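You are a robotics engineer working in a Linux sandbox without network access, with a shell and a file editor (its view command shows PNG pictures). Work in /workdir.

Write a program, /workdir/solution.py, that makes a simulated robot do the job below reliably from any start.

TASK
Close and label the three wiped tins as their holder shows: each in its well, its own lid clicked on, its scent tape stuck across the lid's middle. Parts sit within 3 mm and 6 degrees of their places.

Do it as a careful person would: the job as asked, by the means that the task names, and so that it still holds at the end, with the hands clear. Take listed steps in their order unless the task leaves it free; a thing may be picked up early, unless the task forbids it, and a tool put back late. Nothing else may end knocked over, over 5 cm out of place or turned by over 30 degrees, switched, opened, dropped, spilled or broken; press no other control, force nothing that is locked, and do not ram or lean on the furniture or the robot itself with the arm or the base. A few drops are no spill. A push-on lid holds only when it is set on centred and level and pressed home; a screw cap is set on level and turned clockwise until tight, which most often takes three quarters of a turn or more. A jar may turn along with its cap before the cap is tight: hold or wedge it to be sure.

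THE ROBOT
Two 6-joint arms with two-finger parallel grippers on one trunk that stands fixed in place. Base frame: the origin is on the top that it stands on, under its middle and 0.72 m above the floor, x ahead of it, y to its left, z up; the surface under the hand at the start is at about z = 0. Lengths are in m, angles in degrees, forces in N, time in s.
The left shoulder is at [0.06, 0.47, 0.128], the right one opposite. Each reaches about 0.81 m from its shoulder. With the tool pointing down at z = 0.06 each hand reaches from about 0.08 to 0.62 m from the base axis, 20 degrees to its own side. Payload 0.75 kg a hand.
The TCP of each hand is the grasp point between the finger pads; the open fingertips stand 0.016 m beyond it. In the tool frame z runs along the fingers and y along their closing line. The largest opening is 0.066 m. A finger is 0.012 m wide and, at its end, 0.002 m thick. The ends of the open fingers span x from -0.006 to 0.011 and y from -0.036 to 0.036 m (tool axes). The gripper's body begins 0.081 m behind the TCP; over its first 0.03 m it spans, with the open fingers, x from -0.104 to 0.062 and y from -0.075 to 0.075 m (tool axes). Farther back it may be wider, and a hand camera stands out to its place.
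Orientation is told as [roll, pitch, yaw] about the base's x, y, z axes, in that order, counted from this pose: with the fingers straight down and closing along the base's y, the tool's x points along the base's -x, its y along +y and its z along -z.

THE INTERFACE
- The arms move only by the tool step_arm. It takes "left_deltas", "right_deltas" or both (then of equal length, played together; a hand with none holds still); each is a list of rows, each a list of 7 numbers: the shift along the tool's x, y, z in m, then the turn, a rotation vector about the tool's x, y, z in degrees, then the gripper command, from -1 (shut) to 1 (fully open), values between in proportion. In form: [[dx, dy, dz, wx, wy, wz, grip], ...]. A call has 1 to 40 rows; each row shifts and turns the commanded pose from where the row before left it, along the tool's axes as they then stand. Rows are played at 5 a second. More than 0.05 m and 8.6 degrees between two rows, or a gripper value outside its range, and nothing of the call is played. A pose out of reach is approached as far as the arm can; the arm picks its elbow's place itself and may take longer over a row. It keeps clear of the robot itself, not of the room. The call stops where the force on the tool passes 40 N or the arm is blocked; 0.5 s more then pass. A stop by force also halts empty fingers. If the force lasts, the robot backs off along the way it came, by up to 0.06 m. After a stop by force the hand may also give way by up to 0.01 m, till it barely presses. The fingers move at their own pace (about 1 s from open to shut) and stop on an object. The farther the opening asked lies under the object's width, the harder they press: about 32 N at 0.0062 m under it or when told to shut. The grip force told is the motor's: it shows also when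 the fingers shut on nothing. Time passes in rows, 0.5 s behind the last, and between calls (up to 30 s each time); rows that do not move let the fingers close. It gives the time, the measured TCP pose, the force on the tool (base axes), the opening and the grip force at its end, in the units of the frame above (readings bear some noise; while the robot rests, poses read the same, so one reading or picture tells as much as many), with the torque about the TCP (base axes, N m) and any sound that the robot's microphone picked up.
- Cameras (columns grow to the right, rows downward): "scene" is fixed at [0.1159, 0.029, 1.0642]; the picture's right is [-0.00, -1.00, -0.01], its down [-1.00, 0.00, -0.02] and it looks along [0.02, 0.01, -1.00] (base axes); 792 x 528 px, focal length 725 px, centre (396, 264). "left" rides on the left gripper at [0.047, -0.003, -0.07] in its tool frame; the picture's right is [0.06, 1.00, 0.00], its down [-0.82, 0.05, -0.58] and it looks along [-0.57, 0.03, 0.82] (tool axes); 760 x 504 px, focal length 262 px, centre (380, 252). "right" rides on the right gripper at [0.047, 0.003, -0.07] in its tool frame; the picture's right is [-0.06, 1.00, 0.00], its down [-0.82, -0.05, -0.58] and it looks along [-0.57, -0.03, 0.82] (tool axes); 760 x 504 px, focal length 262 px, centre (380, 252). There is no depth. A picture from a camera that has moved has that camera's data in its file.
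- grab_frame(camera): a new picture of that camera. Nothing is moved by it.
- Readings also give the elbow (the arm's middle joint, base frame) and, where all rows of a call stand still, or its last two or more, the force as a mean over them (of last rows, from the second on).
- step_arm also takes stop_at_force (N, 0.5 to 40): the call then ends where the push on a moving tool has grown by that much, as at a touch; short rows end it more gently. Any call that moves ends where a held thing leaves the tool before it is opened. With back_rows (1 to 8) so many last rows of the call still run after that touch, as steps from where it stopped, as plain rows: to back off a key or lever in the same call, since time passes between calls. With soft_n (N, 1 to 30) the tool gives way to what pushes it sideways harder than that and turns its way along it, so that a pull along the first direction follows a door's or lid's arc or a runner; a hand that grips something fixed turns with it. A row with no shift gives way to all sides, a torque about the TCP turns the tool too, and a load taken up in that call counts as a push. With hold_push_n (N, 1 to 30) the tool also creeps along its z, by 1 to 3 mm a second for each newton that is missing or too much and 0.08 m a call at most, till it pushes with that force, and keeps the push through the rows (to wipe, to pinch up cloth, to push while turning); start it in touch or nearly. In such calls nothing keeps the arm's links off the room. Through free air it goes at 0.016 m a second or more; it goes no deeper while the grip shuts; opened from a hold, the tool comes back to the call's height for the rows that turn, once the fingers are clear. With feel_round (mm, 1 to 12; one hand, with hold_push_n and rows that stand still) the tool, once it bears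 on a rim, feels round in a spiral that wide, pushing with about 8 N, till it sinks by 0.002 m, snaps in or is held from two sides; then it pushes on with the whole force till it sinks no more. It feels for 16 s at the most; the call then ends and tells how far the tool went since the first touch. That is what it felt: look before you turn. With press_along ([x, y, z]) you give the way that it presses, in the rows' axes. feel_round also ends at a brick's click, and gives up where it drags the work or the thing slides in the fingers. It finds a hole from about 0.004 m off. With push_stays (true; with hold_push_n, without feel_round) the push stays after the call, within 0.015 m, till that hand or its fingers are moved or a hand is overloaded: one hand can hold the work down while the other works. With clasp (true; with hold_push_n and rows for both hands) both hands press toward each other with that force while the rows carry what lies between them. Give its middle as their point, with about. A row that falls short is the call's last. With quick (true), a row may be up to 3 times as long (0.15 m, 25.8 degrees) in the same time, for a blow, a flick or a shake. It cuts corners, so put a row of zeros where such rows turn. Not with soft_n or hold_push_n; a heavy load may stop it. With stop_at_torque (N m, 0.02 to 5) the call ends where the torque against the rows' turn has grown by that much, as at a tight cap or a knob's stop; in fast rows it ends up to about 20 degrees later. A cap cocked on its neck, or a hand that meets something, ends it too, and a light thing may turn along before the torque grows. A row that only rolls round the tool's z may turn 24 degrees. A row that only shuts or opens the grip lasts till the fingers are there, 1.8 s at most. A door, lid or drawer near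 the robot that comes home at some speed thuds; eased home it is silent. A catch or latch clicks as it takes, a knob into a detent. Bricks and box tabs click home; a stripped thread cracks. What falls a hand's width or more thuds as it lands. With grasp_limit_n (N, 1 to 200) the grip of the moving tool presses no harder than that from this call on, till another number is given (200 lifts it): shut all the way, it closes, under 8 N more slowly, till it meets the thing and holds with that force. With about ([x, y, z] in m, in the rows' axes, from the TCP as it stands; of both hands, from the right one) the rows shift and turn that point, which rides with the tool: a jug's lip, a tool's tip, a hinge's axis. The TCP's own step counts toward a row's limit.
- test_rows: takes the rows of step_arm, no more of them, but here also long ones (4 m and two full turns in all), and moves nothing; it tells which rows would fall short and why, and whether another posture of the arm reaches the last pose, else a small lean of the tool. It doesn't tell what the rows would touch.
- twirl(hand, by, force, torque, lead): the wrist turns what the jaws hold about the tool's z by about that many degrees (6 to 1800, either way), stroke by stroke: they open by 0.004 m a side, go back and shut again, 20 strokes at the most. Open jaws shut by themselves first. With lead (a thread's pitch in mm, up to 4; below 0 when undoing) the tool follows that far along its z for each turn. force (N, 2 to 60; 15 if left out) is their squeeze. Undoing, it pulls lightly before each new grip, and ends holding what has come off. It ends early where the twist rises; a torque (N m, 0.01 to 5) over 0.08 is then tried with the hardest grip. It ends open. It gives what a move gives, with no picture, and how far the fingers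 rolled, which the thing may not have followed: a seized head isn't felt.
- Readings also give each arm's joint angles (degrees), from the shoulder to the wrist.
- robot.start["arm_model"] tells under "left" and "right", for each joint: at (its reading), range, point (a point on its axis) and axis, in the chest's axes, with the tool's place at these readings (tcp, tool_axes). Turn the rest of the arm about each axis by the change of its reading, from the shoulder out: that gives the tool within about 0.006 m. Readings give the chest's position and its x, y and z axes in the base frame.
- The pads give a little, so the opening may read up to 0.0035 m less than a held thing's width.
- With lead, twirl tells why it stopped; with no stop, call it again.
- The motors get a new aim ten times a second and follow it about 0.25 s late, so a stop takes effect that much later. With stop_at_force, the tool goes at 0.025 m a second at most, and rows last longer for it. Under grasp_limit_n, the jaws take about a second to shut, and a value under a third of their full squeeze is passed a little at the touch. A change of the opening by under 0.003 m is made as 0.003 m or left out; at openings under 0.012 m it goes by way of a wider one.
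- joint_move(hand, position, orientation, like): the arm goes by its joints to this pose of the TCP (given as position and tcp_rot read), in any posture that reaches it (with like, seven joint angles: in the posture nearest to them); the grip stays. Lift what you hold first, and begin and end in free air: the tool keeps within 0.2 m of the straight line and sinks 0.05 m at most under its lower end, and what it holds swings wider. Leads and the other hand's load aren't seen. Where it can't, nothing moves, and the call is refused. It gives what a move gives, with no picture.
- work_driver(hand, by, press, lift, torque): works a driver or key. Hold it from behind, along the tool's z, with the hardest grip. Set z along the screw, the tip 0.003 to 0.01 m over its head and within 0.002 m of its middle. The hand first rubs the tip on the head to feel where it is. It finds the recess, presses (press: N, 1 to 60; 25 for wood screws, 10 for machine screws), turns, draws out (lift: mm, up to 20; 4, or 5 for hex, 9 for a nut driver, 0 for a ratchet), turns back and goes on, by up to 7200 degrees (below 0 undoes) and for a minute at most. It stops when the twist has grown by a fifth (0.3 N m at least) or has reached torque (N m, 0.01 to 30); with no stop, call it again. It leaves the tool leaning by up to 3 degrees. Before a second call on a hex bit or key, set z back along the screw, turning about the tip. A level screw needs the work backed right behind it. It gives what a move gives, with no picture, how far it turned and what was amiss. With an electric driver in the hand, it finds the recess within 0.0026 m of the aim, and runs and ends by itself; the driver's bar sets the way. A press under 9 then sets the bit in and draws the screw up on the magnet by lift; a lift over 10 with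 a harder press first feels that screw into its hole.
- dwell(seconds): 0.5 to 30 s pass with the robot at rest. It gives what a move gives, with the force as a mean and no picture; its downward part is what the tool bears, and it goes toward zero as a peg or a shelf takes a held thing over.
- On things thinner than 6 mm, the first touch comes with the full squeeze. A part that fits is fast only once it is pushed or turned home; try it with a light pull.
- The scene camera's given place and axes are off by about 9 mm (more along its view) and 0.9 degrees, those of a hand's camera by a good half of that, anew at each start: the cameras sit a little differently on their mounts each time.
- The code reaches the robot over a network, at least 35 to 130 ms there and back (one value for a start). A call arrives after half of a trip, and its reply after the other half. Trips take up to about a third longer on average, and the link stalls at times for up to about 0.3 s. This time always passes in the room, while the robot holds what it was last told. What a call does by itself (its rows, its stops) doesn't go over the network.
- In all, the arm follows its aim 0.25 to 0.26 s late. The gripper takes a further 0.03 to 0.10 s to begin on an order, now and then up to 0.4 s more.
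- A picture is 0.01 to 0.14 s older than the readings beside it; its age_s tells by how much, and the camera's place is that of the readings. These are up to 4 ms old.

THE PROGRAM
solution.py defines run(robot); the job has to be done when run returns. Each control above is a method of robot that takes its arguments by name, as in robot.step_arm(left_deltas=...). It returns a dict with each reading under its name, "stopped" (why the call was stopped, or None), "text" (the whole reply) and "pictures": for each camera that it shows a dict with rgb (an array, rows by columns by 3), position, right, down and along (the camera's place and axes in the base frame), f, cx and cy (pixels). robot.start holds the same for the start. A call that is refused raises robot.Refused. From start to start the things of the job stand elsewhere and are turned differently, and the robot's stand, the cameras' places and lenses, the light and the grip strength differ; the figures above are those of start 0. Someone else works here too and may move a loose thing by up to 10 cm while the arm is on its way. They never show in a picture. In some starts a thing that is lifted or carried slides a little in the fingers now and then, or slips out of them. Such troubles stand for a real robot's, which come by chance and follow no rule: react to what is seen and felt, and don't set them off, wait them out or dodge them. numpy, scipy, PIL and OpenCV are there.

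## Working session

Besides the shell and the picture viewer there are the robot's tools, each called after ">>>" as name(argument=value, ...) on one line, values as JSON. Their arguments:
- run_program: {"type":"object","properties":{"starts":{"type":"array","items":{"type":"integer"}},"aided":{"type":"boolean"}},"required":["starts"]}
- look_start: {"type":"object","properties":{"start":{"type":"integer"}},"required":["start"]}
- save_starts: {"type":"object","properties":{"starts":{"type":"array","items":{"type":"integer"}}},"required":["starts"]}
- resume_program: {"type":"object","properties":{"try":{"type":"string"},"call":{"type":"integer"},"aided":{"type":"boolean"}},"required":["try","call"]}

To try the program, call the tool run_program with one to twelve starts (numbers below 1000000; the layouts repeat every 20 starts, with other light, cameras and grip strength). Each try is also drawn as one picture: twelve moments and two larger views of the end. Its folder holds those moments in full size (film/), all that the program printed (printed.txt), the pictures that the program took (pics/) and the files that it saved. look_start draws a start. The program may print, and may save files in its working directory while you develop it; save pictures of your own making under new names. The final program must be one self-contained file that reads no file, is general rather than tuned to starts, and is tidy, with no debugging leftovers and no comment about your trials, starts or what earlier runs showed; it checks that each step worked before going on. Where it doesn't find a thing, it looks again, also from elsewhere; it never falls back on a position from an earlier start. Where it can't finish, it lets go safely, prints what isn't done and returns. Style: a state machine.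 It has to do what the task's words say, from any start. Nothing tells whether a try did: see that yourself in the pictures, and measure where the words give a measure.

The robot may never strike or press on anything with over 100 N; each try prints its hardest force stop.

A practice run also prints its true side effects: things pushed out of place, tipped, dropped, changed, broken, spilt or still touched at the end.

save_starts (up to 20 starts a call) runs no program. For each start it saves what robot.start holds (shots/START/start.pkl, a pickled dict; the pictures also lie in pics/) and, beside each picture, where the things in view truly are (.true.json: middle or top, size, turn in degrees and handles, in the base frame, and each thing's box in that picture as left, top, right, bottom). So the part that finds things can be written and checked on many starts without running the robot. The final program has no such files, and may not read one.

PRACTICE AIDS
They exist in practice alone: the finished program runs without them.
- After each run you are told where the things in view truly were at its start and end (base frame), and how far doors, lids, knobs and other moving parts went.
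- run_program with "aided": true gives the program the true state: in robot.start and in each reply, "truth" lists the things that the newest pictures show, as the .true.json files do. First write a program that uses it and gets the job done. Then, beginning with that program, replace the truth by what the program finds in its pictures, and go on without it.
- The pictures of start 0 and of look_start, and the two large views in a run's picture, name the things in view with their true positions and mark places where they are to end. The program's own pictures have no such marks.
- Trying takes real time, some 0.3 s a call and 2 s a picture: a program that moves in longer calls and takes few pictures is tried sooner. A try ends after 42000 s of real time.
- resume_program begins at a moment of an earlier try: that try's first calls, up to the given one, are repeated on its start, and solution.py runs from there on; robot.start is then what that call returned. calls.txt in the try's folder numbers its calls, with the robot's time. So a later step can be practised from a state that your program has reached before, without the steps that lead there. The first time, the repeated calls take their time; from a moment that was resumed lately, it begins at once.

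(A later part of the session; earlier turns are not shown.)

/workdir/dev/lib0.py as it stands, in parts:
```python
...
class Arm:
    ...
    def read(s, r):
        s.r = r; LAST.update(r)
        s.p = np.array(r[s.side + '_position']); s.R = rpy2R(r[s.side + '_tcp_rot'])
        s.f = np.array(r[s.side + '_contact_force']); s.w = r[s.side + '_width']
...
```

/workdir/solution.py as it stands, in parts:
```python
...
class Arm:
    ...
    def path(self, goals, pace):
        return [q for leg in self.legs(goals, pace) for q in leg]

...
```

View /workdir/tmp/seq208.png

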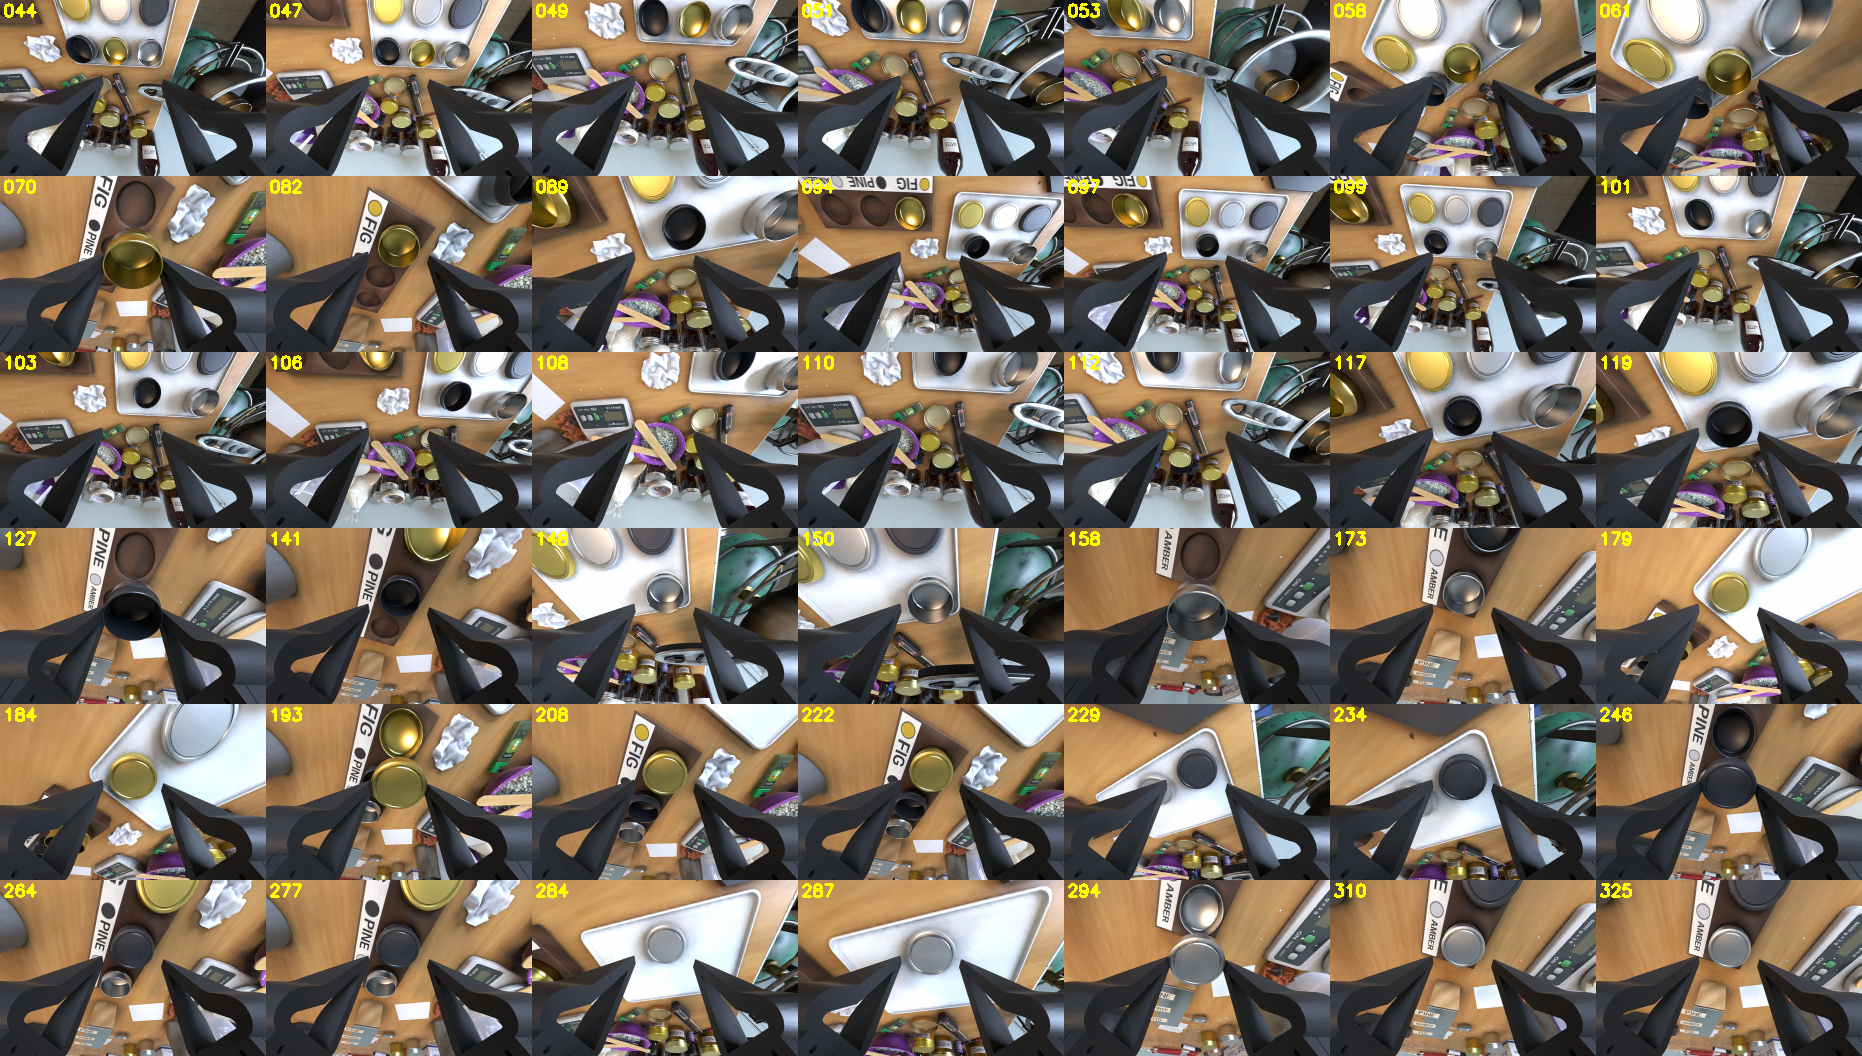

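View /workdir/tmp/seq210.png

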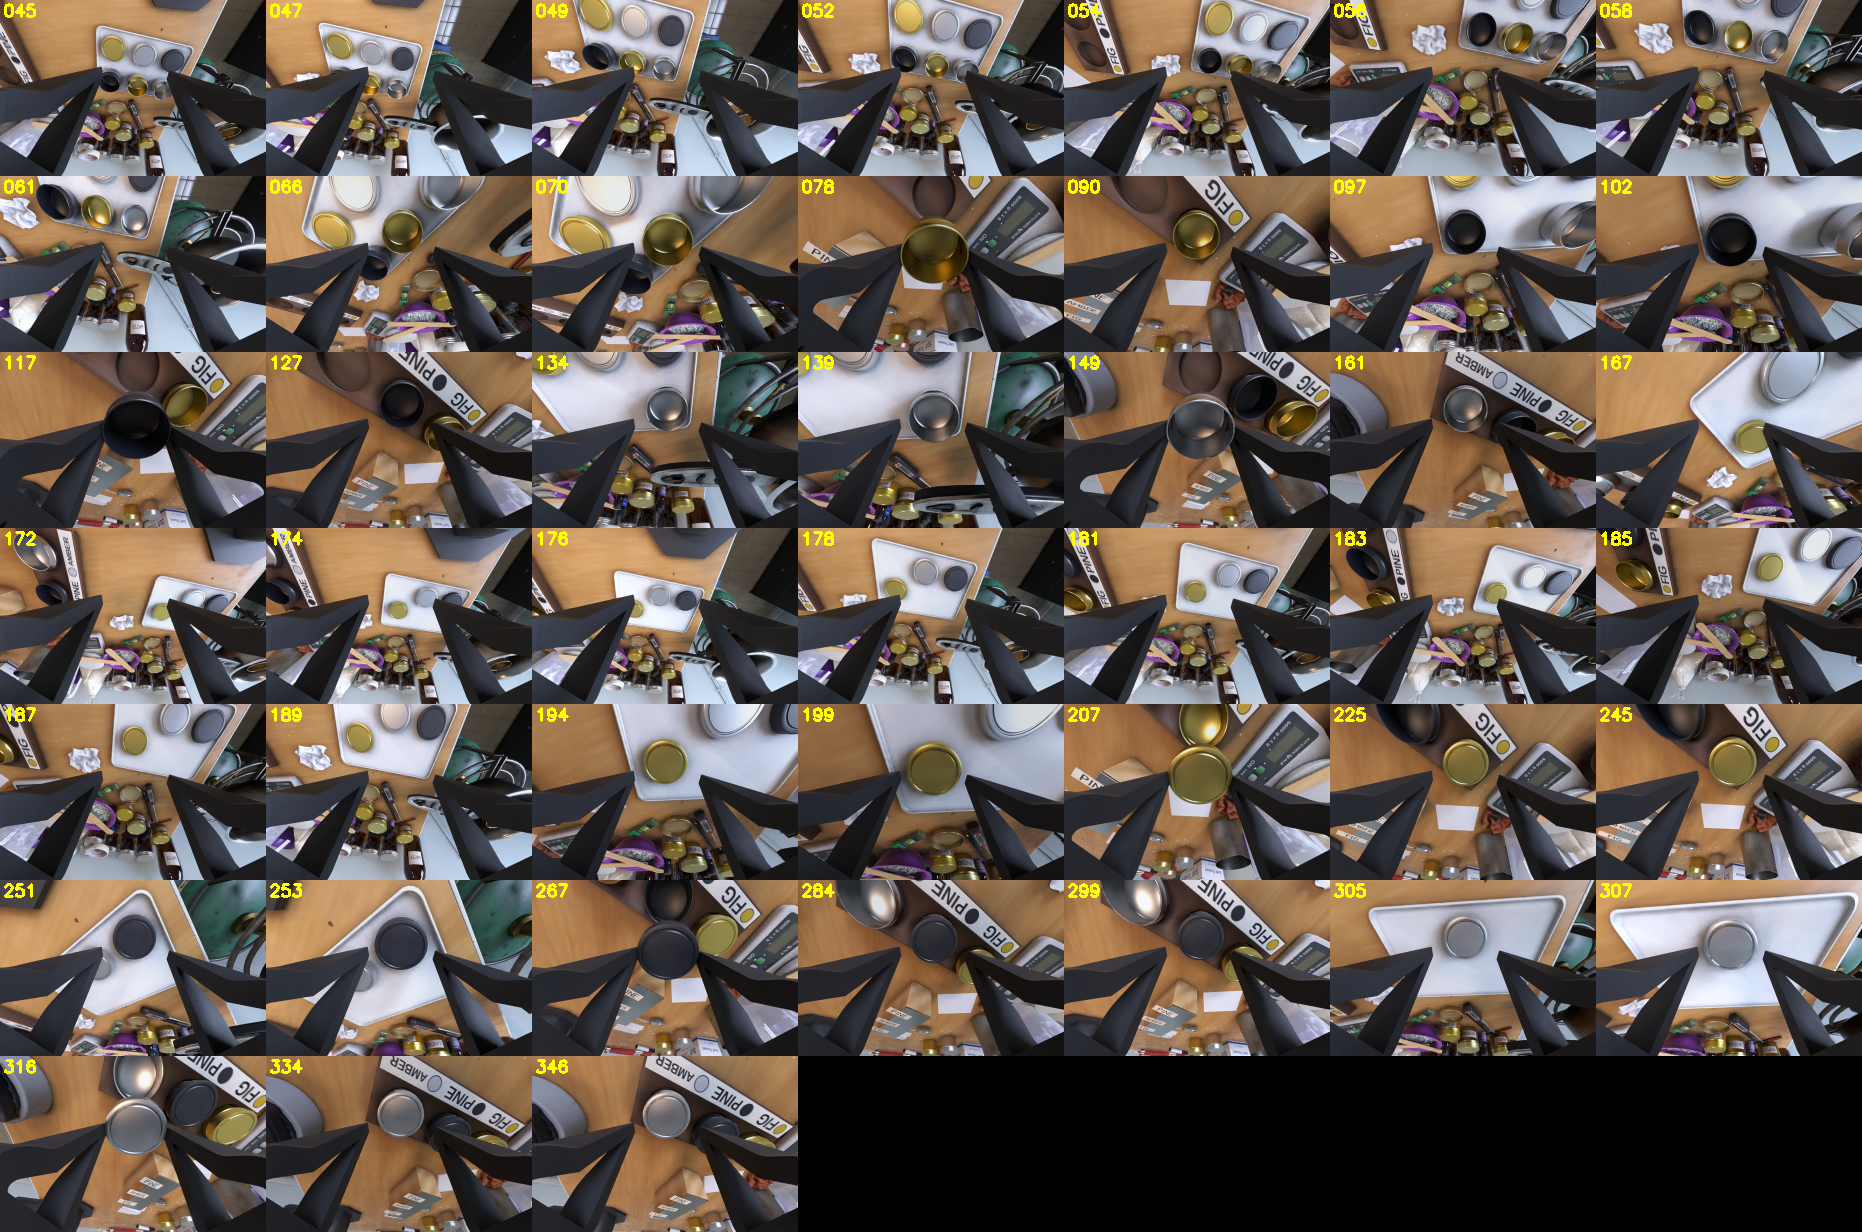

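>>> run_program(starts=[31411,52730,70918,123457,246802,388105,450013,599966,777787,901239])

```text
start 31411: the program ran to its end; ended at 645 s after 475 calls; force stops 0; side effects: none; picture: runs/046_start31411/film.png
truly, at the start (base frame, m): tin holder middle [0.212, 0.04, 0.011], turned 7.0 degrees; wiped tin middle [0.294, 0.344, 0.023], turned -88.0 degrees; scent tape middle [0.203, -0.235, 0.07], turned 8.0 degrees; wiped tin middle [0.297, 0.268, 0.023], turned -88.0 degrees; scent tape middle [0.196, -0.139, 0.07], turned 1.0 degrees; wiped tin middle [0.291, 0.42, 0.023], turned -88.0 degrees; scent tape middle [0.199, -0.187, 0.07], turned 6.0 degrees; push lid middle [0.217, 0.266, 0.01], turned -88.0 degrees; push lid middle [0.211, 0.417, 0.01], turned -88.0 degrees; push lid middle [0.214, 0.342, 0.01], turned -88.0 degrees; tape block middle [0.227, -0.185, 0.035], turned -85.0 degrees; scale power button middle [0.407, 0.017, 0.024], slid to -0.0 (shut 0.0, open 0.001); paper tissue middle [0.365, -0.137, 0.0], its own corners [[0.293, -0.124, 0.0], [0.347, -0.208, 0.0], [0.436, -0.151, 0.0], [0.383, -0.067, 0.0]], 100% lying open; wooden stick middle [0.484, 0.103, 0.046], turned -108.0 degrees; crumpled tissue middle [0.305, 0.174, 0.009], its own corners [[0.278, 0.21, 0.006], [0.284, 0.147, 0.0], [0.332, 0.144, 0.0], [0.326, 0.199, 0.001]], 61% lying open; scale tare button middle [0.41, 0.0, 0.024], slid to -0.0 (shut 0.0, open 0.001)
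truly, at the end (base frame, m): tin holder middle [0.212, 0.04, 0.011], turned 7.0 degrees; scent tape middle [0.132, 0.043, 0.05], turned 85.0 degrees; wiped tin middle [0.211, 0.053, 0.029], turned -144.0 degrees; scent tape middle [0.212, 0.053, 0.05], turned 90.0 degrees; wiped tin middle [0.289, 0.062, 0.029], turned -133.0 degrees; scent tape middle [0.29, 0.062, 0.05], turned 61.0 degrees; push lid middle [0.131, 0.042, 0.044], turned -127.0 degrees; push lid middle [0.211, 0.053, 0.044], turned -126.0 degrees; push lid middle [0.289, 0.062, 0.044], turned -132.0 degrees; fresh tissue middle [0.279, -0.45, 0.001], its own corners [[0.23, -0.395, 0.001], [0.22, -0.494, 0.0], [0.323, -0.505, 0.0], [0.332, -0.406, 0.0]], 100% lying open; enamel tray middle [0.254, 0.343, 0.005], turned -88.0 degrees; spoon middle [0.29, -0.335, 0.009], turned 6.0 degrees; tin lid middle [0.445, -0.45, 0.049], turned -50.0 degrees; probe thermometer middle [0.451, 0.38, 0.009], turned 22.0 degrees; empty tin middle [0.445, -0.45, 0.027], turned -50.0 degrees; saucepan middle [0.38, 0.57, 0.065], turned -102.0 degrees
truly, parts that move: scale power button slides from 0 (shut) to 1 (open) mm: -0 at the start, -0 to -0 on the way, -0 at the end; scale tare button slides from 0 (shut) to 1 (open) mm: -0 at the start, -0 to -0 on the way, -0 at the end; scale light button slides from 0 (shut) to 1 (open) mm: -0 at the start, -0 to -0 on the way, -0 at the end; thermometer power button slides from 0 (shut) to 1 (open) mm: -0 at the start, -0 to -0 on the way, -0 at the end; thermometer hold button slides from 0 (shut) to 1 (open) mm: -0 at the start, -0 to -0 on the way, -0 at the end; lighter button slides from 0 (shut) to 4 (open) mm: -0 at the start, -0 to -0 on the way, -0 at the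 end

start 52730: the program ran to its end; ended at 613 s after 458 calls; force stops 0; side effects: none; picture: runs/046_start52730/film.png
truly, at the start (base frame, m): tin holder middle [0.256, 0.076, 0.011], turned 176.0 degrees; wiped tin middle [0.335, 0.409, 0.023], turned -97.0 degrees; scent tape middle [0.24, -0.177, 0.07], turned -10.0 degrees; wiped tin middle [0.326, 0.334, 0.023], turned -97.0 degrees; scent tape middle [0.261, -0.083, 0.07], turned -17.0 degrees; wiped tin middle [0.344, 0.485, 0.023], turned -97.0 degrees; scent tape middle [0.25, -0.13, 0.07], turned -12.0 degrees; push lid middle [0.246, 0.343, 0.01], turned -97.0 degrees; push lid middle [0.265, 0.494, 0.01], turned -97.0 degrees; push lid middle [0.256, 0.419, 0.01], turned -97.0 degrees; tape block middle [0.277, -0.136, 0.035], turned -103.0 degrees; paper tissue middle [0.415, -0.087, 0.0], its own corners [[0.343, -0.074, 0.0], [0.397, -0.158, 0.0], [0.487, -0.101, 0.0], [0.433, -0.017, 0.0]], 100% lying open; crumpled tissue middle [0.355, 0.224, 0.009], its own corners [[0.328, 0.26, 0.006], [0.334, 0.197, 0.0], [0.382, 0.194, 0.0], [0.376, 0.249, 0.001]], 61% lying open; scale light button middle [0.462, 0.033, 0.024], slid to -0.0 (shut 0.0, open 0.001); scale tare button middle [0.46, 0.05, 0.024], slid to -0.0 (shut 0.0, open 0.001); rag middle [0.5, -0.025, 0.009], its own corners [[0.454, 0.008, 0.005], [0.473, -0.056, 0.001], [0.539, -0.059, 0.005], [0.538, 0.007, 0.006]], 56% lying open
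truly, at the end (base frame, m): tin holder middle [0.255, 0.076, 0.011], turned 176.0 degrees; wiped tin middle [0.335, 0.056, 0.029], turned -93.0 degrees; scent tape middle [0.335, 0.056, 0.05], turned 30.0 degrees; wiped tin middle [0.255, 0.062, 0.029], turned -144.0 degrees; scent tape middle [0.255, 0.063, 0.05], turned 75.0 degrees; wiped tin middle [0.176, 0.068, 0.029], turned -157.0 degrees; scent tape middle [0.174, 0.069, 0.05], turned 85.0 degrees; push lid middle [0.335, 0.056, 0.044], turned -108.0 degrees; push lid middle [0.255, 0.062, 0.044], turned -116.0 degrees; push lid middle [0.176, 0.068, 0.044], turned -158.0 degrees; enamel tray middle [0.295, 0.414, 0.005], turned -97.0 degrees; fresh tissue middle [0.329, -0.4, 0.001], its own corners [[0.28, -0.345, 0.001], [0.27, -0.444, 0.0], [0.373, -0.455, 0.0], [0.382, -0.356, 0.0]], 100% lying open; spoon middle [0.34, -0.285, 0.009], turned 6.0 degrees; probe thermometer middle [0.501, 0.43, 0.009], turned 22.0 degrees; tin lid middle [0.495, -0.4, 0.049], turned -50.0 degrees; crumpled tissue middle [0.355, 0.224, 0.009], its own corners [[0.328, 0.26, 0.006], [0.334, 0.197, 0.0], [0.382, 0.194, 0.0], [0.376, 0.249, 0.001]], 61% lying open
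truly, parts that move: scale light button slides from 0 (shut) to 1 (open) mm: -0 at the start, -0 to -0 on the way, -0 at the end; scale tare button slides from 0 (shut) to 1 (open) mm: -0 at the start, -0 to -0 on the way, -0 at the end; scale power button slides from 0 (shut) to 1 (open) mm: -0 at the start, -0 to -0 on the way, -0 at the end; lighter button slides from 0 (shut) to 4 (open) mm: -0 at the start, -0 to -0 on the way, -0 at the end; thermometer power button slides from 0 (shut) to 1 (open) mm: -0 at the start, -0 to -0 on the way, -0 at the end; thermometer hold button slides from 0 (shut) to 1 (open) mm: -0 at the start, -0 to -0 on the way, -0 at the end

start 70918: the program ran to its end; ended at 653 s after 499 calls; force stops 0; side effects: none; picture: runs/046_start70918/film.png
truly, at the start (base frame, m): tin holder middle [0.265, 0.175, 0.011], turned -92.0 degrees; wiped tin middle [0.338, 0.45, 0.023], turned -90.0 degrees; scent tape middle [0.223, -0.115, 0.07], turned -3.0 degrees; wiped tin middle [0.338, 0.374, 0.023], turned -90.0 degrees; scent tape middle [0.232, -0.02, 0.07], turned -10.0 degrees; wiped tin middle [0.338, 0.526, 0.023], turned -90.0 degrees; scent tape middle [0.228, -0.067, 0.07], turned -5.0 degrees; push lid middle [0.258, 0.374, 0.01], turned -90.0 degrees; push lid middle [0.258, 0.526, 0.01], turned -90.0 degrees; push lid middle [0.258, 0.45, 0.01], turned -90.0 degrees; tape block middle [0.255, -0.07, 0.035], turned -96.0 degrees; paper tissue middle [0.415, -0.037, 0.0], its own corners [[0.343, -0.024, 0.0], [0.397, -0.108, 0.0], [0.487, -0.051, 0.0], [0.433, 0.033, 0.0]], 100% lying open; scale light button middle [0.462, 0.083, 0.024], slid to -0.0 (shut 0.0, open 0.001); scale tare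 button middle [0.46, 0.1, 0.024], slid to -0.0 (shut 0.0, open 0.001); crumpled tissue middle [0.355, 0.274, 0.009], its own corners [[0.328, 0.31, 0.006], [0.334, 0.247, 0.0], [0.382, 0.244, 0.0], [0.376, 0.299, 0.001]], 61% lying open; scale power button middle [0.457, 0.117, 0.024], slid to -0.0 (shut 0.0, open 0.001)
truly, at the end (base frame, m): tin holder middle [0.266, 0.174, 0.011], turned -92.0 degrees; wiped tin middle [0.281, 0.252, 0.029], turned -89.0 degrees; scent tape middle [0.281, 0.252, 0.05], turned 58.0 degrees; wiped tin middle [0.28, 0.173, 0.029], turned -78.0 degrees; scent tape middle [0.279, 0.172, 0.05], turned 72.0 degrees; wiped tin middle [0.278, 0.094, 0.029], turned -134.0 degrees; scent tape middle [0.277, 0.093, 0.05], turned 88.0 degrees; push lid middle [0.281, 0.252, 0.044], turned -88.0 degrees; push lid middle [0.28, 0.173, 0.044], turned -97.0 degrees; push lid middle [0.278, 0.094, 0.044], turned -134.0 degrees; enamel tray middle [0.298, 0.45, 0.005], turned -90.0 degrees; fresh tissue middle [0.329, -0.35, 0.001], its own corners [[0.28, -0.295, 0.001], [0.27, -0.394, 0.0], [0.373, -0.405, 0.0], [0.382, -0.306, 0.0]], 100% lying open; crumpled tissue middle [0.355, 0.274, 0.009], its own corners [[0.328, 0.31, 0.006], [0.334, 0.247, 0.0], [0.382, 0.244, 0.0], [0.376, 0.299, 0.001]], 61% lying open; probe thermometer middle [0.501, 0.48, 0.009], turned 22.0 degrees; tin lid middle [0.455, 0.396, 0.006], turned -90.0 degrees; lighter middle [0.444, 0.318, 0.006], turned -60.0 degrees
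truly, parts that move: scale light button slides from 0 (shut) to 1 (open) mm: -0 at the start, -0 to -0 on the way, -0 at the end; scale tare button slides from 0 (shut) to 1 (open) mm: -0 at the start, -0 to -0 on the way, -0 at the end; scale power button slides from 0 (shut) to 1 (open) mm: -0 at the start, -0 to -0 on the way, -0 at the end; lighter button slides from 0 (shut) to 4 (open) mm: -0 at the start, -0 to -0 on the way, -0 at the end; thermometer power button slides from 0 (shut) to 1 (open) mm: -0 at the start, -0 to -0 on the way, -0 at the end; thermometer hold button slides from 0 (shut) to 1 (open) mm: -0 at the start, -0 to -0 on the way, -0 at the end

start 123457: the program ran to its end; ended at 591 s after 448 calls; force stops 0; side effects: none; picture: runs/046_start123457/film.png
truly, at the start (base frame, m): tin holder middle [0.214, 0.137, 0.011], turned -92.0 degrees; wiped tin middle [0.295, 0.44, 0.023], turned -89.0 degrees; scent tape middle [0.17, -0.129, 0.07], turned -2.0 degrees; wiped tin middle [0.296, 0.364, 0.023], turned -89.0 degrees; scent tape middle [0.179, -0.033, 0.07], turned -9.0 degrees; wiped tin middle [0.294, 0.516, 0.023], turned -89.0 degrees; scent tape middle [0.174, -0.081, 0.07], turned -4.0 degrees; push lid middle [0.216, 0.362, 0.01], turned -89.0 degrees; push lid middle [0.214, 0.514, 0.01], turned -89.0 degrees; push lid middle [0.215, 0.438, 0.01], turned -89.0 degrees; tape block middle [0.202, -0.084, 0.035], turned -95.0 degrees; paper tissue middle [0.365, -0.037, 0.0], its own corners [[0.293, -0.024, 0.0], [0.347, -0.108, 0.0], [0.437, -0.051, 0.0], [0.383, 0.033, 0.0]], 100% lying open; scale light button middle [0.412, 0.083, 0.024], slid to -0.0 (shut 0.0, open 0.001); scale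 tare button middle [0.41, 0.1, 0.024], slid to -0.0 (shut 0.0, open 0.001); enamel tray middle [0.255, 0.439, 0.005], turned -89.0 degrees; probe thermometer middle [0.451, 0.48, 0.009], turned 22.0 degrees
truly, at the end (base frame, m): tin holder middle [0.214, 0.137, 0.011], turned -92.0 degrees; wiped tin middle [0.23, 0.216, 0.029], turned -97.0 degrees; scent tape middle [0.231, 0.216, 0.05], turned 91.0 degrees; wiped tin middle [0.227, 0.138, 0.029], turned -136.0 degrees; scent tape middle [0.226, 0.137, 0.05], turned 88.0 degrees; wiped tin middle [0.225, 0.057, 0.029], turned -140.0 degrees; scent tape middle [0.224, 0.057, 0.05], turned 92.0 degrees; push lid middle [0.23, 0.216, 0.044], turned -112.0 degrees; push lid middle [0.227, 0.138, 0.044], turned -175.0 degrees; push lid middle [0.225, 0.057, 0.044], turned -140.0 degrees; enamel tray middle [0.254, 0.436, 0.005], turned -89.0 degrees; fresh tissue middle [0.279, -0.35, 0.001], its own corners [[0.23, -0.295, 0.001], [0.22, -0.394, 0.0], [0.323, -0.405, 0.0], [0.332, -0.306, 0.0]], 100% lying open; crumpled tissue middle [0.305, 0.274, 0.009], its own corners [[0.278, 0.31, 0.006], [0.284, 0.247, 0.0], [0.332, 0.244, 0.0], [0.326, 0.299, 0.001]], 61% lying open; probe thermometer middle [0.451, 0.48, 0.009], turned 22.0 degrees; tin lid middle [0.405, 0.396, 0.006], turned -90.0 degrees; tin lid middle [0.445, -0.35, 0.049], turned -50.0 degrees
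truly, parts that move: scale light button slides from 0 (shut) to 1 (open) mm: -0 at the start, -0 to -0 on the way, -0 at the end; scale tare button slides from 0 (shut) to 1 (open) mm: -0 at the start, -0 to -0 on the way, -0 at the end; scale power button slides from 0 (shut) to 1 (open) mm: -0 at the start, -0 to -0 on the way, -0 at the end; lighter button slides from 0 (shut) to 4 (open) mm: -0 at the start, -0 to -0 on the way, -0 at the end; thermometer power button slides from 0 (shut) to 1 (open) mm: -0 at the start, -0 to -0 on the way, -0 at the end; thermometer hold button slides from 0 (shut) to 1 (open) mm: -0 at the start, -0 to -0 on the way, -0 at the end

start 246802: the program ran to its end; ended at 596 s after 462 calls; force stops 0; side effects: none; picture: runs/046_start246802/film.png
truly, at the start (base frame, m): tin holder middle [0.217, 0.053, 0.011], turned -90.0 degrees; wiped tin middle [0.287, 0.345, 0.023], turned -92.0 degrees; scent tape middle [0.2, -0.24, 0.07], turned 17.0 degrees; wiped tin middle [0.284, 0.269, 0.023], turned -92.0 degrees; scent tape middle [0.176, -0.148, 0.07], turned 10.0 degrees; wiped tin middle [0.289, 0.421, 0.023], turned -92.0 degrees; scent tape middle [0.188, -0.194, 0.07], turned 15.0 degrees; push lid middle [0.204, 0.272, 0.01], turned -92.0 degrees; push lid middle [0.209, 0.424, 0.01], turned -92.0 degrees; push lid middle [0.207, 0.348, 0.01], turned -92.0 degrees; crumpled tissue middle [0.305, 0.174, 0.009], its own corners [[0.278, 0.21, 0.006], [0.284, 0.147, 0.0], [0.332, 0.144, 0.0], [0.326, 0.199, 0.001]], 61% lying open; wooden stick middle [0.484, 0.103, 0.046], turned -108.0 degrees; scale power button middle [0.407, 0.017, 0.024], slid to -0.0 (shut 0.0, open 0.001); scale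 tare button middle [0.41, 0.0, 0.024], slid to -0.0 (shut 0.0, open 0.001); wooden stick middle [0.486, 0.178, 0.046], turned -148.0 degrees; lighter button middle [0.417, 0.19, 0.006], slid to -0.0 (shut 0.0, open 0.004)
truly, at the end (base frame, m): tin holder middle [0.217, 0.053, 0.011], turned -89.0 degrees; wiped tin middle [0.23, 0.133, 0.029], turned -112.0 degrees; scent tape middle [0.23, 0.133, 0.05], turned 73.0 degrees; wiped tin middle [0.231, 0.053, 0.029], turned -145.0 degrees; scent tape middle [0.23, 0.054, 0.05], turned 87.0 degrees; wiped tin middle [0.23, -0.028, 0.029], turned -147.0 degrees; scent tape middle [0.23, -0.028, 0.05], turned 44.0 degrees; push lid middle [0.23, 0.133, 0.044], turned -110.0 degrees; push lid middle [0.231, 0.053, 0.044], turned -130.0 degrees; push lid middle [0.23, -0.028, 0.044], turned -147.0 degrees; fresh tissue middle [0.279, -0.45, 0.001], its own corners [[0.23, -0.395, 0.001], [0.22, -0.494, 0.0], [0.323, -0.505, 0.0], [0.332, -0.406, 0.0]], 100% lying open; enamel tray middle [0.247, 0.347, 0.005], turned -92.0 degrees; spoon middle [0.29, -0.335, 0.009], turned 6.0 degrees; tin lid middle [0.445, -0.45, 0.049], turned -50.0 degrees; probe thermometer middle [0.451, 0.38, 0.009], turned 22.0 degrees; empty tin middle [0.445, -0.45, 0.027], turned -50.0 degrees
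truly, parts that move: scale power button slides from 0 (shut) to 1 (open) mm: -0 at the start, -0 to -0 on the way, -0 at the end; scale tare button slides from 0 (shut) to 1 (open) mm: -0 at the start, -0 to -0 on the way, -0 at the end; lighter button slides from 0 (shut) to 4 (open) mm: -0 at the start, -0 to -0 on the way, -0 at the end; scale light button slides from 0 (shut) to 1 (open) mm: -0 at the start, -0 to -0 on the way, -0 at the end; thermometer power button slides from 0 (shut) to 1 (open) mm: -0 at the start, -0 to -0 on the way, -0 at the end; thermometer hold button slides from 0 (shut) to 1 (open) mm: -0 at the start, -0 to -0 on the way, -0 at the end

start 388105: the program ran to its end; ended at 616 s after 486 calls; force stops 0; side effects: none; picture: runs/046_start388105/film.png
truly, at the start (base frame, m): tin holder middle [0.259, 0.157, 0.011], turned -85.0 degrees; wiped tin middle [0.329, 0.463, 0.023], turned -89.0 degrees; scent tape middle [0.247, -0.128, 0.07], turned 17.0 degrees; wiped tin middle [0.331, 0.387, 0.023], turned -89.0 degrees; scent tape middle [0.224, -0.035, 0.07], turned 10.0 degrees; wiped tin middle [0.328, 0.539, 0.023], turned -89.0 degrees; scent tape middle [0.235, -0.081, 0.07], turned 15.0 degrees; push lid middle [0.251, 0.385, 0.01], turned -89.0 degrees; push lid middle [0.248, 0.537, 0.01], turned -89.0 degrees; push lid middle [0.249, 0.461, 0.01], turned -89.0 degrees; tape block middle [0.262, -0.074, 0.035], turned -76.0 degrees; paper tissue middle [0.415, -0.037, 0.0], its own corners [[0.343, -0.024, 0.0], [0.397, -0.108, 0.0], [0.487, -0.051, 0.0], [0.433, 0.033, 0.0]], 100% lying open; scale light button middle [0.462, 0.083, 0.024], slid to -0.0 (shut 0.0, open 0.001); scale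 tare button middle [0.46, 0.1, 0.024], slid to -0.0 (shut 0.0, open 0.001); scale power button middle [0.457, 0.117, 0.024], slid to -0.0 (shut 0.0, open 0.001); rag middle [0.5, 0.025, 0.009], its own corners [[0.454, 0.058, 0.005], [0.473, -0.006, 0.001], [0.539, -0.009, 0.005], [0.538, 0.057, 0.006]], 56% lying open
truly, at the end (base frame, m): tin holder middle [0.259, 0.156, 0.011], turned -86.0 degrees; wiped tin middle [0.267, 0.236, 0.029], turned -92.0 degrees; scent tape middle [0.266, 0.236, 0.05], turned 58.0 degrees; wiped tin middle [0.272, 0.156, 0.029], turned -136.0 degrees; scent tape middle [0.272, 0.156, 0.05], turned 58.0 degrees; wiped tin middle [0.278, 0.076, 0.029], turned -136.0 degrees; scent tape middle [0.278, 0.077, 0.05], turned 40.0 degrees; push lid middle [0.267, 0.236, 0.044], turned -114.0 degrees; push lid middle [0.272, 0.156, 0.044], turned -114.0 degrees; push lid middle [0.278, 0.076, 0.044], turned -130.0 degrees; enamel tray middle [0.288, 0.457, 0.005], turned -89.0 degrees; fresh tissue middle [0.329, -0.35, 0.001], its own corners [[0.28, -0.295, 0.001], [0.27, -0.394, 0.0], [0.373, -0.405, 0.0], [0.382, -0.306, 0.0]], 100% lying open; crumpled tissue middle [0.355, 0.274, 0.009], its own corners [[0.328, 0.31, 0.006], [0.334, 0.247, 0.0], [0.382, 0.244, 0.0], [0.376, 0.299, 0.001]], 61% lying open; probe thermometer middle [0.501, 0.48, 0.009], turned 22.0 degrees; tin lid middle [0.455, 0.396, 0.006], turned -90.0 degrees; lighter middle [0.444, 0.318, 0.006], turned -60.0 degrees
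truly, parts that move: scale light button slides from 0 (shut) to 1 (open) mm: -0 at the start, -0 to -0 on the way, -0 at the end; scale tare button slides from 0 (shut) to 1 (open) mm: -0 at the start, -0 to -0 on the way, -0 at the end; scale power button slides from 0 (shut) to 1 (open) mm: -0 at the start, -0 to -0 on the way, -0 at the end; lighter button slides from 0 (shut) to 4 (open) mm: -0 at the start, -0 to -0 on the way, -0 at the end; thermometer power button slides from 0 (shut) to 1 (open) mm: -0 at the start, -0 to -0 on the way, -0 at the end; thermometer hold button slides from 0 (shut) to 1 (open) mm: -0 at the start, -0 to -0 on the way, -0 at the end

start 450013: the program ran to its end; ended at 702 s after 508 calls; force stops 0; side effects: none; picture: runs/046_start450013/film.png
truly, at the start (base frame, m): tin holder middle [0.205, 0.064, 0.011], turned -93.0 degrees; wiped tin middle [0.281, 0.357, 0.023], turned -93.0 degrees; scent tape middle [0.201, -0.212, 0.07], turned 0.0 degrees; wiped tin middle [0.277, 0.281, 0.023], turned -93.0 degrees; scent tape middle [0.206, -0.116, 0.07], turned -7.0 degrees; wiped tin middle [0.286, 0.433, 0.023], turned -93.0 degrees; scent tape middle [0.204, -0.164, 0.07], turned -2.0 degrees; push lid middle [0.197, 0.286, 0.01], turned -93.0 degrees; push lid middle [0.206, 0.438, 0.01], turned -93.0 degrees; push lid middle [0.202, 0.362, 0.01], turned -93.0 degrees; tape block middle [0.231, -0.166, 0.035], turned -93.0 degrees; paper tissue middle [0.365, -0.137, 0.0], its own corners [[0.293, -0.124, 0.0], [0.347, -0.208, 0.0], [0.436, -0.151, 0.0], [0.383, -0.067, 0.0]], 100% lying open; scale light button middle [0.412, -0.017, 0.024], slid to -0.0 (shut 0.0, open 0.001); scale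 tare button middle [0.41, 0.0, 0.024], slid to -0.0 (shut 0.0, open 0.001); rag middle [0.45, -0.075, 0.009], its own corners [[0.404, -0.042, 0.005], [0.423, -0.106, 0.001], [0.489, -0.109, 0.005], [0.488, -0.043, 0.006]], 56% lying open; scale power button middle [0.407, 0.017, 0.024], slid to -0.0 (shut 0.0, open 0.001)
truly, at the end (base frame, m): tin holder middle [0.205, 0.063, 0.011], turned -94.0 degrees; wiped tin middle [0.224, 0.143, 0.029], turned -95.0 degrees; scent tape middle [0.224, 0.144, 0.05], turned 90.0 degrees; wiped tin middle [0.22, 0.062, 0.029], turned -140.0 degrees; scent tape middle [0.219, 0.064, 0.05], turned 92.0 degrees; wiped tin middle [0.214, -0.018, 0.029], turned -148.0 degrees; scent tape middle [0.215, -0.018, 0.05], turned 90.0 degrees; push lid middle [0.224, 0.143, 0.044], turned -108.0 degrees; push lid middle [0.22, 0.062, 0.044], turned -155.0 degrees; push lid middle [0.214, -0.018, 0.044], turned -150.0 degrees; enamel tray middle [0.242, 0.36, 0.005], turned -93.0 degrees; fresh tissue middle [0.279, -0.45, 0.001], its own corners [[0.23, -0.395, 0.001], [0.22, -0.494, 0.0], [0.323, -0.505, 0.0], [0.332, -0.406, 0.0]], 100% lying open; spoon middle [0.29, -0.335, 0.009], turned 6.0 degrees; tin lid middle [0.445, -0.45, 0.049], turned -50.0 degrees; probe thermometer middle [0.451, 0.38, 0.009], turned 22.0 degrees; empty tin middle [0.445, -0.45, 0.027], turned -50.0 degrees
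truly, parts that move: scale light button slides from 0 (shut) to 1 (open) mm: -0 at the start, -0 to -0 on the way, -0 at the end; scale tare button slides from 0 (shut) to 1 (open) mm: -0 at the start, -0 to -0 on the way, -0 at the end; scale power button slides from 0 (shut) to 1 (open) mm: -0 at the start, -0 to -0 on the way, -0 at the end; lighter button slides from 0 (shut) to 4 (open) mm: -0 at the start, -0 to -0 on the way, -0 at the end; thermometer power button slides from 0 (shut) to 1 (open) mm: -0 at the start, -0 to -0 on the way, -0 at the end; thermometer hold button slides from 0 (shut) to 1 (open) mm: -0 at the start, -0 to -0 on the way, -0 at the end

start 599966: the program ran to its end; ended at 660 s after 479 calls; force stops 0; side effects: none; picture: runs/046_start599966/film.png
truly, at the start (base frame, m): tin holder middle [0.256, 0.119, 0.011], turned -91.0 degrees; wiped tin middle [0.334, 0.402, 0.023], turned -85.0 degrees; scent tape middle [0.209, -0.175, 0.07], turned -21.0 degrees; wiped tin middle [0.341, 0.326, 0.023], turned -85.0 degrees; scent tape middle [0.248, -0.087, 0.07], turned -28.0 degrees; wiped tin middle [0.327, 0.478, 0.023], turned -85.0 degrees; scent tape middle [0.228, -0.131, 0.07], turned -23.0 degrees; push lid middle [0.261, 0.319, 0.01], turned -85.0 degrees; push lid middle [0.247, 0.47, 0.01], turned -85.0 degrees; push lid middle [0.254, 0.395, 0.01], turned -85.0 degrees; crumpled tissue middle [0.355, 0.224, 0.009], its own corners [[0.328, 0.26, 0.006], [0.334, 0.197, 0.0], [0.382, 0.194, 0.0], [0.376, 0.249, 0.001]], 61% lying open; lighter middle [0.444, 0.268, 0.006], turned -60.0 degrees; tape block middle [0.253, -0.142, 0.035], turned -114.0 degrees; paper tissue middle [0.415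, -0.087, 0.0], its own corners [[0.343, -0.074, 0.0], [0.397, -0.158, 0.0], [0.487, -0.101, 0.0], [0.433, -0.017, 0.0]], 100% lying open; thermometer power button middle [0.431, 0.402, 0.018], slid to -0.0 (shut 0.0, open 0.001); scale light button middle [0.462, 0.033, 0.024], slid to -0.0 (shut 0.0, open 0.001)
truly, at the end (base frame, m): tin holder middle [0.257, 0.117, 0.011], turned -91.0 degrees; wiped tin middle [0.271, 0.196, 0.029], turned -89.0 degrees; scent tape middle [0.27, 0.196, 0.05], turned 73.0 degrees; wiped tin middle [0.271, 0.116, 0.029], turned -130.0 degrees; scent tape middle [0.27, 0.117, 0.05], turned 89.0 degrees; wiped tin middle [0.267, 0.037, 0.029], turned -131.0 degrees; scent tape middle [0.267, 0.038, 0.05], turned 88.0 degrees; push lid middle [0.271, 0.196, 0.044], turned -106.0 degrees; push lid middle [0.271, 0.116, 0.044], turned -112.0 degrees; push lid middle [0.267, 0.037, 0.044], turned -132.0 degrees; enamel tray middle [0.294, 0.398, 0.005], turned -85.0 degrees; fresh tissue middle [0.329, -0.4, 0.001], its own corners [[0.28, -0.345, 0.001], [0.27, -0.444, 0.0], [0.373, -0.455, 0.0], [0.382, -0.356, 0.0]], 100% lying open; spoon middle [0.34, -0.285, 0.009], turned 6.0 degrees; probe thermometer middle [0.501, 0.43, 0.009], turned 22.0 degrees; tin lid middle [0.495, -0.4, 0.049], turned -50.0 degrees; crumpled tissue middle [0.355, 0.224, 0.009], its own corners [[0.328, 0.26, 0.006], [0.334, 0.197, 0.0], [0.382, 0.194, 0.0], [0.376, 0.249, 0.001]], 61% lying open
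truly, parts that move: thermometer power button slides from 0 (shut) to 1 (open) mm: -0 at the start, -0 to -0 on the way, -0 at the end; scale light button slides from 0 (shut) to 1 (open) mm: -0 at the start, -0 to -0 on the way, -0 at the end; lighter button slides from 0 (shut) to 4 (open) mm: -0 at the start, -0 to -0 on the way, -0 at the end; scale power button slides from 0 (shut) to 1 (open) mm: -0 at the start, -0 to -0 on the way, -0 at the end; scale tare button slides from 0 (shut) to 1 (open) mm: -0 at the start, -0 to -0 on the way, -0 at the end; thermometer hold button slides from 0 (shut) to 1 (open) mm: -0 at the start, -0 to -0 on the way, -0 at the end

start 777787: the program ran to its end; ended at 821 s after 626 calls; force stops 0; side effects: none; picture: runs/046_start777787/film.png
truly, at the start (base frame, m): tin holder middle [0.21, 0.055, 0.011], turned -90.0 degrees; wiped tin middle [0.293, 0.337, 0.023], turned -91.0 degrees; scent tape middle [0.201, -0.215, 0.07], turned -1.0 degrees; wiped tin middle [0.292, 0.261, 0.023], turned -91.0 degrees; scent tape middle [0.208, -0.119, 0.07], turned -8.0 degrees; wiped tin middle [0.294, 0.413, 0.023], turned -91.0 degrees; scent tape middle [0.204, -0.167, 0.07], turned -3.0 degrees; push lid middle [0.212, 0.262, 0.01], turned -91.0 degrees; push lid middle [0.214, 0.414, 0.01], turned -91.0 degrees; push lid middle [0.213, 0.338, 0.01], turned -91.0 degrees; tape block middle [0.232, -0.169, 0.035], turned -94.0 degrees; paper tissue middle [0.365, -0.137, 0.0], its own corners [[0.293, -0.123, 0.0], [0.347, -0.208, 0.0], [0.437, -0.151, 0.0], [0.383, -0.066, 0.0]], 100% lying open; scale light button middle [0.412, -0.017, 0.024], slid to -0.0 (shut 0.0, open 0.001); crumpled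 tissue middle [0.305, 0.174, 0.009], its own corners [[0.278, 0.21, 0.006], [0.284, 0.147, 0.0], [0.332, 0.144, 0.0], [0.326, 0.199, 0.001]], 61% lying open; rag middle [0.45, -0.075, 0.009], its own corners [[0.404, -0.042, 0.005], [0.423, -0.106, 0.001], [0.489, -0.109, 0.005], [0.488, -0.043, 0.006]], 56% lying open; steel pitcher middle [0.511, -0.169, 0.05], turned -55.0 degrees
truly, at the end (base frame, m): tin holder middle [0.212, 0.05, 0.011], turned -90.0 degrees; wiped tin middle [0.224, 0.13, 0.029], turned -111.0 degrees; scent tape middle [0.224, 0.13, 0.05], turned 91.0 degrees; wiped tin middle [0.226, 0.05, 0.029], turned -137.0 degrees; scent tape middle [0.225, 0.051, 0.05], turned 93.0 degrees; wiped tin middle [0.224, -0.031, 0.029], turned -148.0 degrees; scent tape middle [0.224, -0.03, 0.05], turned 87.0 degrees; push lid middle [0.224, 0.13, 0.044], turned -105.0 degrees; push lid middle [0.226, 0.05, 0.044], turned -162.0 degrees; push lid middle [0.224, -0.031, 0.044], turned -139.0 degrees; fresh tissue middle [0.279, -0.45, 0.001], its own corners [[0.231, -0.395, 0.001], [0.22, -0.494, 0.0], [0.323, -0.505, 0.0], [0.332, -0.405, 0.0]], 100% lying open; enamel tray middle [0.253, 0.337, 0.005], turned -91.0 degrees; spoon middle [0.29, -0.335, 0.009], turned 6.0 degrees; tin lid middle [0.445, -0.45, 0.049], turned -50.0 degrees; probe thermometer middle [0.451, 0.38, 0.009], turned 22.0 degrees; empty tin middle [0.445, -0.45, 0.027], turned -50.0 degrees
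truly, parts that move: scale light button slides from 0 (shut) to 1 (open) mm: -0 at the start, -0 to -0 on the way, -0 at the end; scale power button slides from 0 (shut) to 1 (open) mm: -0 at the start, -0 to -0 on the way, -0 at the end; scale tare button slides from 0 (shut) to 1 (open) mm: -0 at the start, -0 to -0 on the way, -0 at the end; thermometer power button slides from 0 (shut) to 1 (open) mm: -0 at the start, -0 to -0 on the way, -0 at the end; thermometer hold button slides from 0 (shut) to 1 (open) mm: -0 at the start, -0 to -0 on the way, -0 at the end; lighter button slides from 0 (shut) to 4 (open) mm: -0 at the start, -0 to -0 on the way, -0 at the end
press: the lid didn't snap

start 901239: the program ran to its end; ended at 634 s after 509 calls; force stops 0; side effects: none; picture: runs/046_start901239/film.png
truly, at the start (base frame, m): tin holder middle [0.262, 0.056, 0.011], turned -87.0 degrees; wiped tin middle [0.341, 0.344, 0.023], turned -86.0 degrees; scent tape middle [0.277, -0.26, 0.07], turned 9.0 degrees; wiped tin middle [0.346, 0.268, 0.023], turned -86.0 degrees; scent tape middle [0.267, -0.164, 0.07], turned 2.0 degrees; wiped tin middle [0.335, 0.42, 0.023], turned -86.0 degrees; scent tape middle [0.272, -0.212, 0.07], turned 7.0 degrees; push lid middle [0.267, 0.262, 0.01], turned -86.0 degrees; push lid middle [0.256, 0.414, 0.01], turned -86.0 degrees; push lid middle [0.261, 0.338, 0.01], turned -86.0 degrees; tape block middle [0.299, -0.209, 0.035], turned -84.0 degrees; crumpled tissue middle [0.355, 0.174, 0.009], its own corners [[0.328, 0.21, 0.006], [0.334, 0.147, 0.0], [0.382, 0.144, 0.0], [0.376, 0.199, 0.001]], 61% lying open; scale power button middle [0.457, 0.017, 0.024], slid to -0.0 (shut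 0.0, open 0.001); scale tare button middle [0.46, 0.0, 0.024], slid to -0.0 (shut 0.0, open 0.001); wooden stick middle [0.534, 0.103, 0.046], turned -108.0 degrees; scale light button middle [0.462, -0.017, 0.024], slid to -0.0 (shut 0.0, open 0.001)
truly, at the end (base frame, m): tin holder middle [0.262, 0.056, 0.011], turned -87.0 degrees; wiped tin middle [0.27, 0.136, 0.029], turned -103.0 degrees; scent tape middle [0.27, 0.135, 0.05], turned 38.0 degrees; wiped tin middle [0.276, 0.056, 0.029], turned -132.0 degrees; scent tape middle [0.276, 0.056, 0.05], turned 45.0 degrees; wiped tin middle [0.279, -0.025, 0.029], turned -136.0 degrees; scent tape middle [0.28, -0.025, 0.05], turned 29.0 degrees; push lid middle [0.27, 0.136, 0.044], turned -101.0 degrees; push lid middle [0.276, 0.056, 0.044], turned -128.0 degrees; push lid middle [0.279, -0.025, 0.044], turned -135.0 degrees; fresh tissue middle [0.329, -0.45, 0.001], its own corners [[0.28, -0.395, 0.001], [0.27, -0.494, 0.0], [0.373, -0.505, 0.0], [0.382, -0.406, 0.0]], 100% lying open; enamel tray middle [0.301, 0.341, 0.005], turned -86.0 degrees; spoon middle [0.34, -0.335, 0.009], turned 6.0 degrees; tape block middle [0.302, -0.209, 0.035], turned -84.0 degrees; tin lid middle [0.495, -0.45, 0.049], turned -50.0 degrees; probe thermometer middle [0.501, 0.38, 0.009], turned 22.0 degrees
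truly, parts that move: scale power button slides from 0 (shut) to 1 (open) mm: -0 at the start, -0 to -0 on the way, -0 at the end; scale tare button slides from 0 (shut) to 1 (open) mm: -0 at the start, -0 to -0 on the way, -0 at the end; scale light button slides from 0 (shut) to 1 (open) mm: -0 at the start, -0 to -0 on the way, -0 at the end; lighter button slides from 0 (shut) to 4 (open) mm: -0 at the start, -0 to -0 on the way, -0 at the end; thermometer power button slides from 0 (shut) to 1 (open) mm: -0 at the start, -0 to -0 on the way, -0 at the end; thermometer hold button slides from 0 (shut) to 1 (open) mm: -0 at the start, -0 to -0 on the way, -0 at the end
```

```bash
cd /workdir && cat > dev/three.py <<'E'
import glob,cv2,numpy as np,itertools,os
cols=[]
for d in sorted(glob.glob('/workdir/runs/046_*')):
    fs=sorted(glob.glob(d+'/pics/*.png'))
    groups=[list(g) for k,g in itertools.groupby(fs,lambda f:f.endswith('left.png')) if k]
    c=np.vstack([cv2.imread(g[-1])[20:240,300:490] for g in groups[-3:]])
    cv2.putText(c,d.split('start')[1],(3,18),0,0.6,(0,255,255),2); cols.append(c)
    print(d.split('start')[1],[len(g) for g in groups],repr(open(d+'/printed.txt').read()))
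cv2.imwrite('/workdir/tmp/three.png',np.hstack(cols))
fs=sorted(glob.glob('/workdir/runs/046_start777787/pics/*.png'))
g=[list(g) for k,g in itertools.groupby(fs,lambda f:f.endswith('left.png')) if k][1][27:]
ims=[]
for f in g:
    im=cv2.resize(cv2.imread(f)[0:360,180:600],(266,228),interpolation=cv2.INTER_AREA); cv2.putText(im,os.path.basename(f)[:3],(3,16),0,0.55,(0,255,255),2); ims.append(im)
while len(ims)%7: ims.append(ims[0]*0)
cv2.imwrite('/workdir/tmp/seq.png',np.vstack([np.hstack(ims[i:i+7]) for i in range(0,len(ims),7)]))
E
python3 dev/three.py; cmp solution.py runs/046_start777787/solution.py && echo same
```

```text
123457 [1, 42, 10, 9, 9] ''
246802 [1, 42, 9, 9, 9] ''
31411 [1, 42, 11, 9, 9] ''
388105 [1, 42, 9, 9, 9] ''
450013 [1, 52, 10, 9, 11] ''
52730 [1, 42, 9, 9, 9] ''
599966 [1, 42, 10, 9, 9] ''
70918 [1, 52, 9, 10, 9] ''
777787 [1, 46, 9, 10, 10] "press: the lid didn't snap\n"
901239 [1, 42, 9, 9, 10] ''
same
```

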